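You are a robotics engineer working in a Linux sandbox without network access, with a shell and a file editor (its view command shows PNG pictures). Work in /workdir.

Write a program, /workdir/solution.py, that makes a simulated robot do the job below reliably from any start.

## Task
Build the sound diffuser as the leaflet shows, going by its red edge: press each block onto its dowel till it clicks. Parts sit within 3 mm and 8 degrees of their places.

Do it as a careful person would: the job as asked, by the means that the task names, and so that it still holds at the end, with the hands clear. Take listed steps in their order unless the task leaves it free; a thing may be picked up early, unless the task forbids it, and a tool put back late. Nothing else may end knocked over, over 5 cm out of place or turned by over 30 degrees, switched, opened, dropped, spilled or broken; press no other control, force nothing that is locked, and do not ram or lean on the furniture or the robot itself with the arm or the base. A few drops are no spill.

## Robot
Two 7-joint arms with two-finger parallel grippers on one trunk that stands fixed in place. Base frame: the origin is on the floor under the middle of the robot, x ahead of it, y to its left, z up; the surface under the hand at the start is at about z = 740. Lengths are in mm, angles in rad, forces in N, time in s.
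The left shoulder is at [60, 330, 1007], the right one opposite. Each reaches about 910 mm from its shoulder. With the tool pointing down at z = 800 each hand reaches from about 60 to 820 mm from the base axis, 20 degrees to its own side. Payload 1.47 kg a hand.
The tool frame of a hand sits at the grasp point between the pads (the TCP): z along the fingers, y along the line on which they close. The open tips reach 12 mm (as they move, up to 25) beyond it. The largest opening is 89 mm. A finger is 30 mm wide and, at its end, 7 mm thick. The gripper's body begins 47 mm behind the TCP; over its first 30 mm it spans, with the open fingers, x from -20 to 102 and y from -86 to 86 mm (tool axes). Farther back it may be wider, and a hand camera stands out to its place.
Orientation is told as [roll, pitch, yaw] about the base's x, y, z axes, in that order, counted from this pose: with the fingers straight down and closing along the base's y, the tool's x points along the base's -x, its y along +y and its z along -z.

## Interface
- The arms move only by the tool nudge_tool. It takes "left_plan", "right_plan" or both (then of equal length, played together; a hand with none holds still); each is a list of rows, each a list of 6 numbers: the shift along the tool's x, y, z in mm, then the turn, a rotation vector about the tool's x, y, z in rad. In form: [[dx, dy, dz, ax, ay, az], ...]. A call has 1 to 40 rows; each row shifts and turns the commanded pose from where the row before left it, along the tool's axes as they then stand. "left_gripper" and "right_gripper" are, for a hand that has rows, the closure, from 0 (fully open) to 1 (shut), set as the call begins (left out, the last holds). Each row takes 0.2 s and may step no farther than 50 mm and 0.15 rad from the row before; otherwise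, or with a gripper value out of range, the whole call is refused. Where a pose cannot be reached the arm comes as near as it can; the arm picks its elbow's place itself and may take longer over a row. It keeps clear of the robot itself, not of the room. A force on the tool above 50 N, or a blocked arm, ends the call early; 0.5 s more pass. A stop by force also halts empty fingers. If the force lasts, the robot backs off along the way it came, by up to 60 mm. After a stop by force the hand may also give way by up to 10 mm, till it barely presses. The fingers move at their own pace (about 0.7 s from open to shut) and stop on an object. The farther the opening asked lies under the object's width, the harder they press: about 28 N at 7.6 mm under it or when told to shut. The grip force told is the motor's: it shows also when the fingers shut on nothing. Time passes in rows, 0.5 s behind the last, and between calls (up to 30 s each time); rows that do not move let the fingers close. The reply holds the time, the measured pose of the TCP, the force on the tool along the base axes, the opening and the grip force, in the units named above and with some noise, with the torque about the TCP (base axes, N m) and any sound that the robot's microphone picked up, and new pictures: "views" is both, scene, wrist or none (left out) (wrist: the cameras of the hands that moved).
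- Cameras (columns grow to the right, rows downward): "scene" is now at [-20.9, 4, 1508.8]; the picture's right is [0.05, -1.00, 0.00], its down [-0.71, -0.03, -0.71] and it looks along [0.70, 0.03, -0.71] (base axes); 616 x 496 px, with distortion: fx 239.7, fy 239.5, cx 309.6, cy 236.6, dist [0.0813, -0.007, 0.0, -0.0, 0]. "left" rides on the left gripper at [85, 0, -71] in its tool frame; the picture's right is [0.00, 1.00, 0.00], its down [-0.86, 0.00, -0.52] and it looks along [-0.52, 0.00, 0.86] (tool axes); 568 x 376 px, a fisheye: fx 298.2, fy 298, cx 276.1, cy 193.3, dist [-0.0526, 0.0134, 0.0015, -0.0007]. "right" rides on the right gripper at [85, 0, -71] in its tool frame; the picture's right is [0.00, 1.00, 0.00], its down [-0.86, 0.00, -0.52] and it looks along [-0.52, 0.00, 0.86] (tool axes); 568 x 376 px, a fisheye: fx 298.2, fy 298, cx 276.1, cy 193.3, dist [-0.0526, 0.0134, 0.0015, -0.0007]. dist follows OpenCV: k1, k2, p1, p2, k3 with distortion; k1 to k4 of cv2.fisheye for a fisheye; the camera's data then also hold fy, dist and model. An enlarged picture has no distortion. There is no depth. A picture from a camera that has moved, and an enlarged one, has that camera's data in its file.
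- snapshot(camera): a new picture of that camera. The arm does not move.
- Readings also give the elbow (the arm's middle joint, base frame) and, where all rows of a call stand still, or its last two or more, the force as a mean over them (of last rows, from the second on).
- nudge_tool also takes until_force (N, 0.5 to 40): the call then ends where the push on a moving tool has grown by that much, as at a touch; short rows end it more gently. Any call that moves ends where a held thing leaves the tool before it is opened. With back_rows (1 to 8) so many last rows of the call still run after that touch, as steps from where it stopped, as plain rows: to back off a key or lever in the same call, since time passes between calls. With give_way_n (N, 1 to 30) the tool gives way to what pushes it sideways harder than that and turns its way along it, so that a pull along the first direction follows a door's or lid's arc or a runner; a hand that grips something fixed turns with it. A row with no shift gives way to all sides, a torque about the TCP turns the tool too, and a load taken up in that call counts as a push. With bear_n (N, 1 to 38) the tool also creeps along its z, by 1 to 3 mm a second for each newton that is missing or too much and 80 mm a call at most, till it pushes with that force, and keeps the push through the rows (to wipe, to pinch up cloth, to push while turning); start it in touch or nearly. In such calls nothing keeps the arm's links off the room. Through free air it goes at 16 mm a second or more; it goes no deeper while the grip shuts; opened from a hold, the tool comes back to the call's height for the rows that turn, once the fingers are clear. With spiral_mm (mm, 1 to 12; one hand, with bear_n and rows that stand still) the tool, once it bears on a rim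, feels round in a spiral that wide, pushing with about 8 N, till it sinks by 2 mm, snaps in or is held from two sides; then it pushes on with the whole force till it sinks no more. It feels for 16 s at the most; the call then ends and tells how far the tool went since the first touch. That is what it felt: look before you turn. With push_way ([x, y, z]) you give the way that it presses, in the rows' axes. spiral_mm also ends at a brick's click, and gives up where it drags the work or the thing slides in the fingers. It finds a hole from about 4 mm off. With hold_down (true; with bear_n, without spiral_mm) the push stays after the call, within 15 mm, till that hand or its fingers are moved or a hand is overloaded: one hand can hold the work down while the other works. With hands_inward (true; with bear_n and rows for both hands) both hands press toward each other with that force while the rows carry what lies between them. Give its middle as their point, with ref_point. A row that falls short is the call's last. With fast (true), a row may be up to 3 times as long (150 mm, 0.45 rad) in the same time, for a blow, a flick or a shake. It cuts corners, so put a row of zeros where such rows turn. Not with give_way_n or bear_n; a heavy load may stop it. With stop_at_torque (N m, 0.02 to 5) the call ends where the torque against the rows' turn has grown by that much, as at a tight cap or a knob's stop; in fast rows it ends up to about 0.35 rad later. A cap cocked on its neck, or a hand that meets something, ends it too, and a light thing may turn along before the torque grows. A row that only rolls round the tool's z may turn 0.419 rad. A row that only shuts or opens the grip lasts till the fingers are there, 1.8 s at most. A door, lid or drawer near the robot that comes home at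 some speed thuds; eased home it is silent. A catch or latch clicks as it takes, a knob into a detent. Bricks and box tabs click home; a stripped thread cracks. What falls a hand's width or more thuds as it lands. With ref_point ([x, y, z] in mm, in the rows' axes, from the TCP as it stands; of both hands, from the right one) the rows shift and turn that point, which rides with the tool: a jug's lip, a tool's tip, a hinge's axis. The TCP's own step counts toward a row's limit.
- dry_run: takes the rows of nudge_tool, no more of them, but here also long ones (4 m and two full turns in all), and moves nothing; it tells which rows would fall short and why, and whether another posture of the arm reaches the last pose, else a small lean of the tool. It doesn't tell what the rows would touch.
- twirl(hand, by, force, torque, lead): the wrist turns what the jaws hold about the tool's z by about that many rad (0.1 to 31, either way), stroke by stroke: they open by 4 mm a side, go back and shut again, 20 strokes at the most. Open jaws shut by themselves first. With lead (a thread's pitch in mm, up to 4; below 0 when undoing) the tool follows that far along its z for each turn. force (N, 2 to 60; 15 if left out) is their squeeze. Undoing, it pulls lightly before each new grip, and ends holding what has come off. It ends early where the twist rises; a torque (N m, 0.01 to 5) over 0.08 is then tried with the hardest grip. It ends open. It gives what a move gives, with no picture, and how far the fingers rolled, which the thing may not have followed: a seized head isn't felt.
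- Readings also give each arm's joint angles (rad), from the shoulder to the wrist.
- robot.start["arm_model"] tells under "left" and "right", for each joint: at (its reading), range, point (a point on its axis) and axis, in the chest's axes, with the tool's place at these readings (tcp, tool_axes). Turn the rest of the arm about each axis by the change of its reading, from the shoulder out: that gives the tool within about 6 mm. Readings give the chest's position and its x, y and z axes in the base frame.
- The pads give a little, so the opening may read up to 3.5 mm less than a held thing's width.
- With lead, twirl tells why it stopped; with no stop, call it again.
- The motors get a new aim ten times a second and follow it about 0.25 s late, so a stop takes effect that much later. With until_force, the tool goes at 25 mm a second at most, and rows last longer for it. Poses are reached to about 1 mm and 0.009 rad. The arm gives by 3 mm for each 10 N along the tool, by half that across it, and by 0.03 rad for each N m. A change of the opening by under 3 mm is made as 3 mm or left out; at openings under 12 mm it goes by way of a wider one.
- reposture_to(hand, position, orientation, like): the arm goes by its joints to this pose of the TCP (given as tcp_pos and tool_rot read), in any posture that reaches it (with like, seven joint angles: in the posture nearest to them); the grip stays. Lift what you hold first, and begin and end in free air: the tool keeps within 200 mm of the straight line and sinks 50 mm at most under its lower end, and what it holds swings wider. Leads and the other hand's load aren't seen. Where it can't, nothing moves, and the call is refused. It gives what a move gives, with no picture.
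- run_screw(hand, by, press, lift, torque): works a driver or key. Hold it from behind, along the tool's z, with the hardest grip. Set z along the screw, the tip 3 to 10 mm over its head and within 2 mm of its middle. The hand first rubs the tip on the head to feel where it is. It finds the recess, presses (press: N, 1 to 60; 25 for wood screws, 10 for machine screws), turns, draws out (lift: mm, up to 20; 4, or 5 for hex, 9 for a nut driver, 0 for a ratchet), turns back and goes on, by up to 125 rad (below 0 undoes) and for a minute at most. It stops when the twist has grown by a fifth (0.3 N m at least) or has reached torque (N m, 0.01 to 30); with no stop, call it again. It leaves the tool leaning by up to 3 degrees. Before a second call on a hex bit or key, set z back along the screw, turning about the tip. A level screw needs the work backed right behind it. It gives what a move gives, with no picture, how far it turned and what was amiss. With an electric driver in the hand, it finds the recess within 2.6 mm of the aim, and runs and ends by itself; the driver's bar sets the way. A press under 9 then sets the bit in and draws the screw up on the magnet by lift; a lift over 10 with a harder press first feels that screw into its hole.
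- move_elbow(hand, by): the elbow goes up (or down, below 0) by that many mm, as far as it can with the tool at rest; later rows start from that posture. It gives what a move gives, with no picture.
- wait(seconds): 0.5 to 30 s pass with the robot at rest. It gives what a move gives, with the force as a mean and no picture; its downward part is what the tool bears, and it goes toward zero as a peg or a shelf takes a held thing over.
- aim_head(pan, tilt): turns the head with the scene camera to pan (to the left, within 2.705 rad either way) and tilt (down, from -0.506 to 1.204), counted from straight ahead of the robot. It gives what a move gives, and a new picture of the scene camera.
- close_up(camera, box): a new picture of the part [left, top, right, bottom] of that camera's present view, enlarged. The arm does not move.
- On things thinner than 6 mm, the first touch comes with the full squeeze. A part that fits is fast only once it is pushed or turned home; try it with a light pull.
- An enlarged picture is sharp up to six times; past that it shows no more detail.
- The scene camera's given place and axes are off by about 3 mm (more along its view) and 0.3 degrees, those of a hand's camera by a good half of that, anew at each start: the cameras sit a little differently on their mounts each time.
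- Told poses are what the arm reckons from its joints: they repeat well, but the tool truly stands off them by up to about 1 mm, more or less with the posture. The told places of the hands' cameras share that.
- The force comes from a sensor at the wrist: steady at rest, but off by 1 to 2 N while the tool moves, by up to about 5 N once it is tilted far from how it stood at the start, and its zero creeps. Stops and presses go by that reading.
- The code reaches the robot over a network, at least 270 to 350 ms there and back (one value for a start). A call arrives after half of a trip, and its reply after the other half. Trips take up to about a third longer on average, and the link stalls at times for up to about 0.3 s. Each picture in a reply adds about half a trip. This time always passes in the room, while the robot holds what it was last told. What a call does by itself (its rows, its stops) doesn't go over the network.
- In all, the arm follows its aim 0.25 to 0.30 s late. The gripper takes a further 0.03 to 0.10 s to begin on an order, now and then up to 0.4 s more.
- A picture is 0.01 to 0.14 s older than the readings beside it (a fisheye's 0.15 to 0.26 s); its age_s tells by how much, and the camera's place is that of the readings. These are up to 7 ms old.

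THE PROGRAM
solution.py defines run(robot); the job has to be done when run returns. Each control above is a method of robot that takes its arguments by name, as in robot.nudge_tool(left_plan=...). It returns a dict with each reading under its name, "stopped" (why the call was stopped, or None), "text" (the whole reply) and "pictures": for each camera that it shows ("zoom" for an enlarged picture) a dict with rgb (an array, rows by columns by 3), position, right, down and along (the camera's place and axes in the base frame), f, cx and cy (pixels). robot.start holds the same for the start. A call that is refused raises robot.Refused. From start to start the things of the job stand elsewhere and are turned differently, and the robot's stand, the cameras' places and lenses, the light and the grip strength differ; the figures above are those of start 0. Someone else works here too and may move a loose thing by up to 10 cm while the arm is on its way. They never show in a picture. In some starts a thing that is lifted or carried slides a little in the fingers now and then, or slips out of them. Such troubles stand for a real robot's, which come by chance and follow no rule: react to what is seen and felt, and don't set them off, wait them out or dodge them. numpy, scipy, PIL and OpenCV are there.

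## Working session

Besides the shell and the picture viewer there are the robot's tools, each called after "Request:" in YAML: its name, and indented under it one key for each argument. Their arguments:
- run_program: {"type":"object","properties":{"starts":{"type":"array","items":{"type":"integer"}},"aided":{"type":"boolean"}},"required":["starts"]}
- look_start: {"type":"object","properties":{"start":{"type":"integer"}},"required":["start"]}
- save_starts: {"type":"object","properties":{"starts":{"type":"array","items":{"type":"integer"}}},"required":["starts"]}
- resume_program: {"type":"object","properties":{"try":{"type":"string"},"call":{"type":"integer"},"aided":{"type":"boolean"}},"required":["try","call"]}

Start 0 reads:
time: 0.0
left_tcp_pos: [378.3, 573.1, 1091.7]
left_tool_rot: [0.0, 0.0, 0.0]
left_ft_force: [0.0, 0.0, 0.0]
left_moment: [0.0, 0.0, 0.0]
left_gripper_width: 89.0
left_grip_force: 0.1
left_joint angles: [-0.843, -0.265, 0.162, 1.955, 0.044, 1.449, 2.449]
left_elbow: [47.9, 304.0, 1303.0]
right_tcp_pos: [440.2, -255.4, 1061.8]
right_tool_rot: [0.0, 0.002, -0.002]
right_ft_force: [0.0, 0.0, 0.0]
right_moment: [0.0, 0.0, 0.0]
right_gripper_width: 89.0
right_grip_force: 0.0
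right_joint angles: [1.583, -0.756, -0.976, 2.042, -0.604, 1.585, -2.388]
right_elbow: [105.9, -509.2, 1240.0]
chest position: [0.1, 0.1, 1007.0]
chest axes: [[1.0, -0.0002, 0.0], [0.0002, 1.0, 0.0], [0.0, 0.0, 1.0]]
head pan, tilt: [0.049, 0.787]
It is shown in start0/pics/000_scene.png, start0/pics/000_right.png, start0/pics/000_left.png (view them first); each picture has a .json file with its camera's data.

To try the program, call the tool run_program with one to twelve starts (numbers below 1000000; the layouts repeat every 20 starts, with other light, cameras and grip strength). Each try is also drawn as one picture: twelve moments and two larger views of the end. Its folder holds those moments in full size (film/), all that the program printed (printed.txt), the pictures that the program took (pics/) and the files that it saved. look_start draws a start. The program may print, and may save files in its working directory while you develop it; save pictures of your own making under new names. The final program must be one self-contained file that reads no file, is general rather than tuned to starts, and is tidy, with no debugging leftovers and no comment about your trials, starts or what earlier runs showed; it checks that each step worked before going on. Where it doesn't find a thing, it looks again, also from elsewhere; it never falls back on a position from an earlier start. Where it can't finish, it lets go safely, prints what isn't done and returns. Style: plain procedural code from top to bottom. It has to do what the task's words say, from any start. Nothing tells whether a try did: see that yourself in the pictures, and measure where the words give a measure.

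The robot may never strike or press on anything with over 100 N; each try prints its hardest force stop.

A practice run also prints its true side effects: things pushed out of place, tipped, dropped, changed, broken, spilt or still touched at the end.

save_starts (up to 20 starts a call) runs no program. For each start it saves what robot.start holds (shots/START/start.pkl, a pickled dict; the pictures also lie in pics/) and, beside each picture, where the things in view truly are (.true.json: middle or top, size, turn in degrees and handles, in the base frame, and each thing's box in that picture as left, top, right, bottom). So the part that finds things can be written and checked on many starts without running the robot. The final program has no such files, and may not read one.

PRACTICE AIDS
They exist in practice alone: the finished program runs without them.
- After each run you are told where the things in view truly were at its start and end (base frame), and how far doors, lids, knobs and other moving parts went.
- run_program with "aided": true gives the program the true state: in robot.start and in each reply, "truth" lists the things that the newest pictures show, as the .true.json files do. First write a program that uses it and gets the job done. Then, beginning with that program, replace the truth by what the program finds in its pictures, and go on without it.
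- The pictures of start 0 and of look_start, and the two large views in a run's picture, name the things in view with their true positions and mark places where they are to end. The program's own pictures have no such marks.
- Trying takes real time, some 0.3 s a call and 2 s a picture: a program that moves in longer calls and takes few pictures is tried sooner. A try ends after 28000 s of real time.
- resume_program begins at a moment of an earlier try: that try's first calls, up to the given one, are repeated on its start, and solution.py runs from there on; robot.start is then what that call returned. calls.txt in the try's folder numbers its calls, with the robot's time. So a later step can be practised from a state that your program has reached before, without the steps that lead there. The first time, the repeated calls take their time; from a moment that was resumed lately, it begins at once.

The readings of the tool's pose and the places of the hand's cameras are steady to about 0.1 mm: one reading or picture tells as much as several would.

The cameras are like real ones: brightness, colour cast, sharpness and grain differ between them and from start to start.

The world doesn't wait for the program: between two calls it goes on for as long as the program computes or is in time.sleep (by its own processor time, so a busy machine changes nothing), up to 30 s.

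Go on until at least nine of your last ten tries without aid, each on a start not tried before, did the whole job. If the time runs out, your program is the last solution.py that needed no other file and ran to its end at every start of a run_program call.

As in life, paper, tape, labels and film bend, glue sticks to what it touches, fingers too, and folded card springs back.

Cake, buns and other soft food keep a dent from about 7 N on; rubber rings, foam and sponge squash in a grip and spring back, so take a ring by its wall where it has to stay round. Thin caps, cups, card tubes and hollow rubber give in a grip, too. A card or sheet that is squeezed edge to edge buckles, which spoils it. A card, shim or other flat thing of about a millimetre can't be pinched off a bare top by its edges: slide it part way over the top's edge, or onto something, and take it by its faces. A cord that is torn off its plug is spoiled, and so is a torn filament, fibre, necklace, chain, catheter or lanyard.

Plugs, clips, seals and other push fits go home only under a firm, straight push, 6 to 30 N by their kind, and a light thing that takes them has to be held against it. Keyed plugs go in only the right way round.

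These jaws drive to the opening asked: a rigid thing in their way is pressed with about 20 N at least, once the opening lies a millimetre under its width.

```bash
cd /workdir && ls -laR . | head -50 && cat start0/pics/*.json; nproc; free -g; python3 -c "import cv2, numpy, scipy; print(cv2.__version__, numpy.__version__, scipy.__version__)"
```

```text
.:
total 16
drwxr-xr-x  4 agent agent 4096 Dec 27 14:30 .
drwxr-xr-x 22 root  root  4096 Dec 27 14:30 ..
drwxr-xr-x  2 agent agent 4096 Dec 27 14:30 pics
drwxr-xr-x  3 agent agent 4096 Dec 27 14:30 start0

./pics:
total 8
drwxr-xr-x 2 agent agent 4096 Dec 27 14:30 .
drwxr-xr-x 4 agent agent 4096 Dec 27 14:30 ..

./start0:
total 12
drwxr-xr-x 3 agent agent 4096 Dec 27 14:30 .
drwxr-xr-x 4 agent agent 4096 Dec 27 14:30 ..
drwxr-xr-x 2 agent agent 4096 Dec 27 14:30 pics

./start0/pics:
total 1172
drwxr-xr-x 2 agent agent   4096 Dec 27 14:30 .
drwxr-xr-x 3 agent agent   4096 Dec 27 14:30 ..
-rw-r--r-- 1 agent agent    270 Jan  1  1970 000_left.json
-rw-r--r-- 1 agent agent 337941 Jan  1  1970 000_left.png
-rw-r--r-- 1 agent agent    273 Jan  1  1970 000_right.json
-rw-r--r-- 1 agent agent 344196 Jan  1  1970 000_right.png
-rw-r--r-- 1 agent agent    266 Jan  1  1970 000_scene.json
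-rw-r--r-- 1 agent agent 488234 Jan  1  1970 000_scene.png
{"position": [292.8, 572.8, 1162.4], "right": [0.0003, 1.0, 0.0007], "down": [0.8553, -0.0006, 0.5181], "along": [0.5181, 0.0004, -0.8553], "f": 298.2, "cx": 276.1, "cy": 193.3, "fy": 298.0, "dist": [-0.0526, 0.0134, 0.0015, -0.0007], "model": "fisheye", "age_s": 0.199}{"position": [355.5, -255.9, 1132.6], "right": [0.0002, 1.0, -0.0003], "down": [0.8559, -0.0001, 0.5171], "along": [0.5171, -0.0004, -0.8559], "f": 298.2, "cx": 276.1, "cy": 193.3, "fy": 298.0, "dist": [-0.0526, 0.0134, 0.0015, -0.0007], "model": "fisheye", "age_s": 0.221}{"position": [-20.9, 4.0, 1508.8], "right": [0.0484, -0.9988, 0.0], "down": [-0.7079, -0.0343, -0.7055], "along": [0.7046, 0.0342, -0.7088], "f": 239.7, "cx": 309.6, "cy": 236.6, "fy": 239.5, "dist": [0.0813, -0.007, 0.0, -0.0, 0], "model": "radial", "age_s": 0.018}2
               total        used        free      shared  buff/cache   available
Mem:               3           0           3           0           0           3
Swap:              0           0           0
4.12.0 2.3.5 1.16.1
```

View /workdir/start0/pics/000_scene.png

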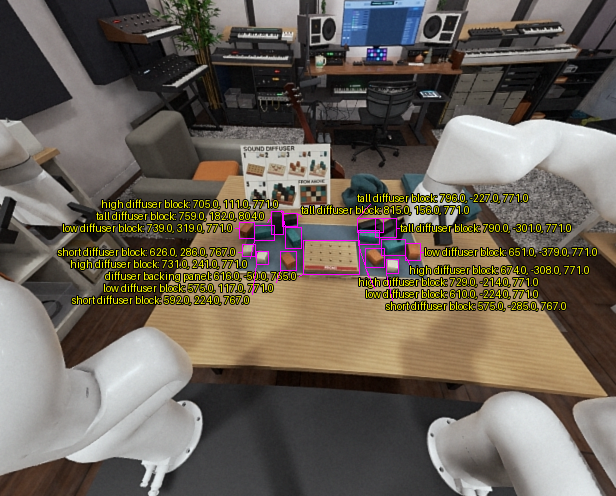

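View /workdir/start0/pics/000_right.png

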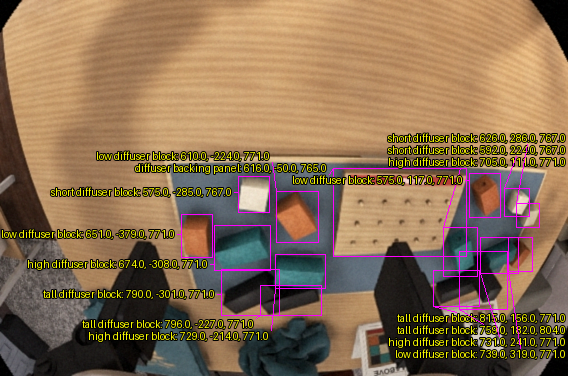

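View /workdir/start0/pics/000_left.png

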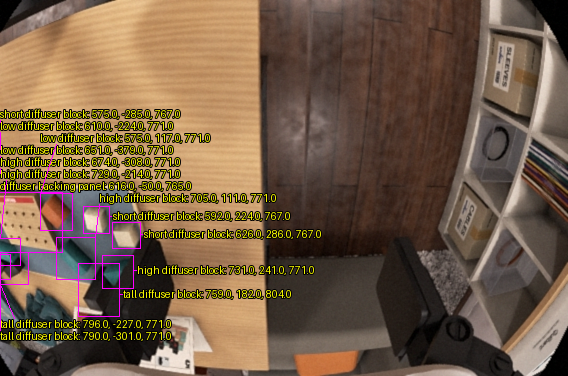

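Request:
save_starts:
  starts: [0,1,2,3,4,5,6,7,8,9,10,11,12,13,14,15,16,17,18,19]

```text
shots/0: start.pkl, pics/000_scene.true.json, pics/000_right.true.json, pics/000_left.true.json
shots/1: start.pkl, pics/000_scene.true.json, pics/000_right.true.json, pics/000_left.true.json
shots/2: start.pkl, pics/000_scene.true.json, pics/000_right.true.json, pics/000_left.true.json
shots/3: start.pkl, pics/000_scene.true.json, pics/000_right.true.json, pics/000_left.true.json
shots/4: start.pkl, pics/000_scene.true.json, pics/000_right.true.json, pics/000_left.true.json
shots/5: start.pkl, pics/000_scene.true.json, pics/000_right.true.json, pics/000_left.true.json
shots/6: start.pkl, pics/000_scene.true.json, pics/000_right.true.json, pics/000_left.true.json
shots/7: start.pkl, pics/000_scene.true.json, pics/000_right.true.json, pics/000_left.true.json
shots/8: start.pkl, pics/000_scene.true.json, pics/000_right.true.json, pics/000_left.true.json
shots/9: start.pkl, pics/000_scene.true.json, pics/000_right.true.json, pics/000_left.true.json
shots/10: start.pkl, pics/000_scene.true.json, pics/000_right.true.json, pics/000_left.true.json
shots/11: start.pkl, pics/000_scene.true.json, pics/000_right.true.json, pics/000_left.true.json
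shots/12: start.pkl, pics/000_scene.true.json, pics/000_right.true.json, pics/000_left.true.json
shots/13: start.pkl, pics/000_scene.true.json, pics/000_right.true.json, pics/000_left.true.json
shots/14: start.pkl, pics/000_scene.true.json, pics/000_right.true.json, pics/000_left.true.json
shots/15: start.pkl, pics/000_scene.true.json, pics/000_right.true.json, pics/000_left.true.json
shots/16: start.pkl, pics/000_scene.true.json, pics/000_right.true.json, pics/000_left.true.json
shots/17: start.pkl, pics/000_scene.true.json, pics/000_right.true.json, pics/000_left.true.json
shots/18: start.pkl, pics/000_scene.true.json, pics/000_right.true.json, pics/000_left.true.json
shots/19: start.pkl, pics/000_scene.true.json, pics/000_right.true.json, pics/000_left.true.json
```

Request:
look_start:
  start: 1

```text
time: 0.0
left_tcp_pos: [444.7, 128.5, 1052.5]
left_tool_rot: [0.002, 0.0, -0.002]
left_ft_force: [0.0, 0.0, 0.0]
left_moment: [0.0, 0.0, 0.0]
left_gripper_width: 88.8
left_grip_force: 0.1
left_joint angles: [1.026, -0.176, -0.497, 1.96, -0.087, 1.339, -2.587]
left_elbow: [77.9, 347.9, 1303.8]
right_tcp_pos: [404.2, -225.4, 1058.5]
right_tool_rot: [-0.003, 0.0, 0.0]
right_ft_force: [0.0, 0.0, 0.0]
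right_moment: [0.0, 0.0, 0.0]
right_gripper_width: 88.8
right_grip_force: 0.0
right_joint angles: [1.349, -0.637, -0.778, 2.15, -0.435, 1.487, -2.423]
right_elbow: [63.8, -479.1, 1265.0]
chest position: [0.0, 0.0, 1007.1]
chest axes: [[1.0, -0.0002, 0.0], [0.0002, 1.0, 0.0], [0.0, 0.0, 1.0]]
head pan, tilt: [-0.014, 0.824]
pictures: runs/002_start1/pics/000_scene.png, runs/002_start1/pics/000_right.png, runs/002_start1/pics/000_left.png
```

```bash
cd /workdir && ls -R shots/0 runs; python3 -c "
import pickle,json
s=pickle.load(open('shots/0/start.pkl','rb'))
for k,v in s.items():
    if k=='pictures':
        for c,p in v.items(): print(c,{a:(b if a!='rgb' else b.shape) for a,b in p.items()})
    else: print(k,':',v)
"; cat shots/0/pics/000_scene.true.json
```

```text
runs:
002_start1

runs/002_start1:
pics

runs/002_start1/pics:
000_left.json
000_left.png
000_right.json
000_right.png
000_scene.json
000_scene.png

shots/0:
pics
start.pkl

shots/0/pics:
000_left.json
000_left.png
000_left.true.json
000_right.json
000_right.png
000_right.true.json
000_scene.json
000_scene.png
000_scene.true.json
stopped : None
text : time: 0.0
left_tcp_pos: [378.3, 573.1, 1091.7]
left_tool_rot: [0.0, 0.0, 0.0]
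left_ft_force: [0.0, 0.0, 0.0]
left_moment: [0.0, 0.0, 0.0]
left_gripper_width: 89.0
left_grip_force: 0.1
left_joint angles: [-0.843, -0.265, 0.162, 1.955, 0.044, 1.449, 2.449]
left_elbow: [47.9, 304.0, 1303.0]
right_tcp_pos: [440.2, -255.4, 1061.8]
right_tool_rot: [0.0, 0.002, -0.002]
right_ft_force: [0.0, 0.0, 0.0]
right_moment: [0.0, 0.0, 0.0]
right_gripper_width: 89.0
right_grip_force: 0.0
right_joint angles: [1.583, -0.756, -0.976, 2.042, -0.604, 1.585, -2.388]
right_elbow: [105.9, -509.2, 1240.0]
chest position: [0.1, 0.1, 1007.0]
chest axes: [[1.0, -0.0002, 0.0], [0.0002, 1.0, 0.0], [0.0, 0.0, 1.0]]
head pan, tilt: [0.049, 0.787]
time : 0.0
left_tcp_pos : [378.3, 573.1, 1091.7]
left_tool_rot : [0.0, 0.0, 0.0]
left_ft_force : [0.0, 0.0, 0.0]
left_moment : [0.0, 0.0, 0.0]
left_gripper_width : 89.0
left_grip_force : 0.1
left_joint angles : [-0.843, -0.265, 0.162, 1.955, 0.044, 1.449, 2.449]
left_elbow : [47.9, 304.0, 1303.0]
right_tcp_pos : [440.2, -255.4, 1061.8]
right_tool_rot : [0.0, 0.002, -0.002]
right_ft_force : [0.0, 0.0, 0.0]
right_moment : [0.0, 0.0, 0.0]
right_gripper_width : 89.0
right_grip_force : 0.0
right_joint angles : [1.583, -0.756, -0.976, 2.042, -0.604, 1.585, -2.388]
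right_elbow : [105.9, -509.2, 1240.0]
chest position : [0.1, 0.1, 1007.0]
chest axes : [[1.0, -0.0002, 0.0], [0.0002, 1.0, 0.0], [0.0, 0.0, 1.0]]
head pan, tilt : [0.049, 0.787]
scene {'position': array([ -20.9,    4. , 1508.8]), 'right': array([ 0.0484, -0.9988,  0.    ]), 'down': array([-0.7079, -0.0343, -0.7055]), 'along': array([ 0.7046,  0.0342, -0.7088]), 'f': 239.7, 'cx': 309.6, 'cy': 236.6, 'fy': 239.5, 'dist': array([ 0.0813, -0.007 ,  0.    , -0.    ,  0.    ]), 'model': 'radial', 'age_s': 0.018, 'rgb': (496, 616, 3)}
right {'position': array([ 355.5, -255.9, 1132.6]), 'right': array([ 2.e-04,  1.e+00, -3.e-04]), 'down': array([ 8.559e-01, -1.000e-04,  5.171e-01]), 'along': array([ 5.171e-01, -4.000e-04, -8.559e-01]), 'f': 298.2, 'cx': 276.1, 'cy': 193.3, 'fy': 298.0, 'dist': array([-0.0526,  0.0134,  0.0015, -0.0007]), 'model': 'fisheye', 'age_s': 0.221, 'rgb': (376, 568, 3)}
left {'position': array([ 292.8,  572.8, 1162.4]), 'right': array([3.e-04, 1.e+00, 7.e-04]), 'down': array([ 8.553e-01, -6.000e-04,  5.181e-01]), 'along': array([ 5.181e-01,  4.000e-04, -8.553e-01]), 'f': 298.2, 'cx': 276.1, 'cy': 193.3, 'fy': 298.0, 'dist': array([-0.0526,  0.0134,  0.0015, -0.0007]), 'model': 'fisheye', 'age_s': 0.199, 'rgb': (376, 568, 3)}
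arm_model : {'left': {'at': [-0.84387, -0.26599, 0.16284, 1.95564, 0.04276, 1.44827, 2.44905], 'range': [[-3.05433, 3.05433], [-2.02458, 2.05949], [-3.05433, 3.05433], [-0.05236, 3.15905], [-3.05433, 3.05433], [-1.65806, 3.10669], [-3.05433, 3.05433]], 'point': [[60.0, 330.0, 0.0], [60.0, 330.0, 0.0], [8.8, 272.4, 282.7], [48.4, 304.1, 296.3], [319.5, 524.5, 331.5], [319.5, 524.5, 331.5], [378.1, 573.0, 234.5]], 'axis': [[0.0, 0.0, -1.0], [-0.7472, 0.6646, 0.0], [0.1747, 0.1964, -0.9648], [-0.6334, 0.7727, 0.0426], [-0.7643, -0.6333, 0.1217], [-0.638, 0.7701, 0.0001], [-0.0004, -0.0005, 1.0]], 'slides': [False, False, False, False, False, False, False], 'tcp': [378.2, 573.1, 84.7], 'tool_axes': [[-1.0, 0.0006, -0.0004], [0.0006, 1.0, 0.0005], [0.0004, 0.0005, -1.0]]}, 'right': {'at': [1.58371, -0.75608, -0.97494, 2.04169, -0.60371, 1.58493, -2.38674], 'range': [[-3.05433, 3.05433], [-2.02458, 2.05949], [-3.05433, 3.05433], [-0.05236, 3.15905], [-3.05433, 3.05433], [-1.65806, 3.10669], [-3.05433, 3.05433]], 'point': [[60.0, -330.0, 0.0], [60.0, -330.0, 0.0], [62.6, -531.0, 213.2], [105.8, -509.0, 233.4], [384.9, -307.2, 301.6], [384.9, -307.2, 301.6], [440.2, -255.2, 204.6]], 'axis': [[0.0, 0.0, 1.0], [-0.9999, -0.0129, 0.0], [0.0089, -0.6861, 0.7275], [-0.5689, 0.5948, 0.5679], [0.7288, 0.6846, 0.0131], [-0.6846, 0.7289, 0.0002], [-0.0009, -0.0006, -1.0]], 'slides': [False, False, False, False, False, False, False], 'tcp': [440.1, -255.3, 54.8], 'tool_axes': [[-1.0, 0.0007, 0.0009], [0.0007, 1.0, -0.0006], [-0.0009, -0.0006, -1.0]]}}
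{"time_s": 0.0, "things": [{"name": "diffuser backing panel", "centre": [616.0, -50.0, 765.0], "size": [214.0, 155.0, 27.0], "yaw": -90.0, "tilt": 0, "foot_top_z": [752.0, 779.0], "box": [303, 240, 359, 274]}, {"name": "tall diffuser block", "centre": [815.0, 156.0, 771.0], "size": [38.0, 38.0, 105.0], "yaw": -71.0, "tilt": 90, "foot_top_z": [752.0, 790.0], "box": [282, 213, 297, 226]}, {"name": "tall diffuser block", "centre": [796.0, -227.0, 771.0], "size": [38.0, 38.0, 105.0], "yaw": 73.0, "tilt": 90, "foot_top_z": [752.0, 790.0], "box": [357, 218, 383, 232]}, {"name": "tall diffuser block", "centre": [759.0, 182.0, 804.0], "size": [38.0, 38.0, 105.0], "yaw": -90.0, "tilt": 0, "foot_top_z": [752.0, 857.0], "box": [271, 211, 283, 234]}, {"name": "tall diffuser block", "centre": [790.0, -301.0, 771.0], "size": [38.0, 38.0, 105.0], "yaw": -81.0, "tilt": 90, "foot_top_z": [752.0, 790.0], "box": [375, 218, 396, 237]}, {"name": "high diffuser block", "centre": [705.0, 111.0, 771.0], "size": [38.0, 38.0, 80.0], "yaw": 31.0, "tilt": 90, "foot_top_z": [752.0, 790.0], "box": [285, 227, 301, 248]}, {"name": "high diffuser block", "centre": [729.0, -214.0, 771.0], "size": [38.0, 38.0, 80.0], "yaw": -94.0, "tilt": 90, "foot_top_z": [752.0, 790.0], "box": [358, 230, 379, 244]}, {"name": "high diffuser block", "centre": [731.0, 241.0, 771.0], "size": [38.0, 38.0, 80.0], "yaw": -70.0, "tilt": 90, "foot_top_z": [752.0, 790.0], "box": [254, 225, 274, 240]}, {"name": "high diffuser block", "centre": [674.0, -308.0, 771.0], "size": [38.0, 38.0, 80.0], "yaw": 109.0, "tilt": 90, "foot_top_z": [752.0, 790.0], "box": [381, 239, 405, 255]}, {"name": "low diffuser block", "centre": [651.0, -379.0, 771.0], "size": [38.0, 38.0, 55.0], "yaw": 176.0, "tilt": 90, "foot_top_z": [752.0, 790.0], "box":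 [405, 243, 420, 260]}, {"name": "low diffuser block", "centre": [739.0, 319.0, 771.0], "size": [38.0, 38.0, 55.0], "yaw": 70.0, "tilt": 90, "foot_top_z": [752.0, 790.0], "box": [239, 222, 254, 238]}, {"name": "low diffuser block", "centre": [575.0, 117.0, 771.0], "size": [38.0, 38.0, 55.0], "yaw": 36.0, "tilt": 90, "foot_top_z": [752.0, 790.0], "box": [280, 251, 296, 270]}, {"name": "low diffuser block", "centre": [610.0, -224.0, 771.0], "size": [38.0, 38.0, 55.0], "yaw": -148.0, "tilt": 90, "foot_top_z": [752.0, 790.0], "box": [365, 248, 384, 267]}, {"name": "short diffuser block", "centre": [592.0, 224.0, 767.0], "size": [38.0, 38.0, 30.0], "yaw": 80.0, "tilt": 0, "foot_top_z": [752.0, 782.0], "box": [256, 251, 268, 264]}, {"name": "short diffuser block", "centre": [575.0, -285.0, 767.0], "size": [38.0, 38.0, 30.0], "yaw": 170.0, "tilt": 0, "foot_top_z": [752.0, 782.0], "box": [386, 259, 398, 273]}, {"name": "short diffuser block", "centre": [626.0, 286.0, 767.0], "size": [38.0, 38.0, 30.0], "yaw": -178.0, "tilt": 0, "foot_top_z": [752.0, 782.0], "box": [242, 244, 255, 256]}]}
```

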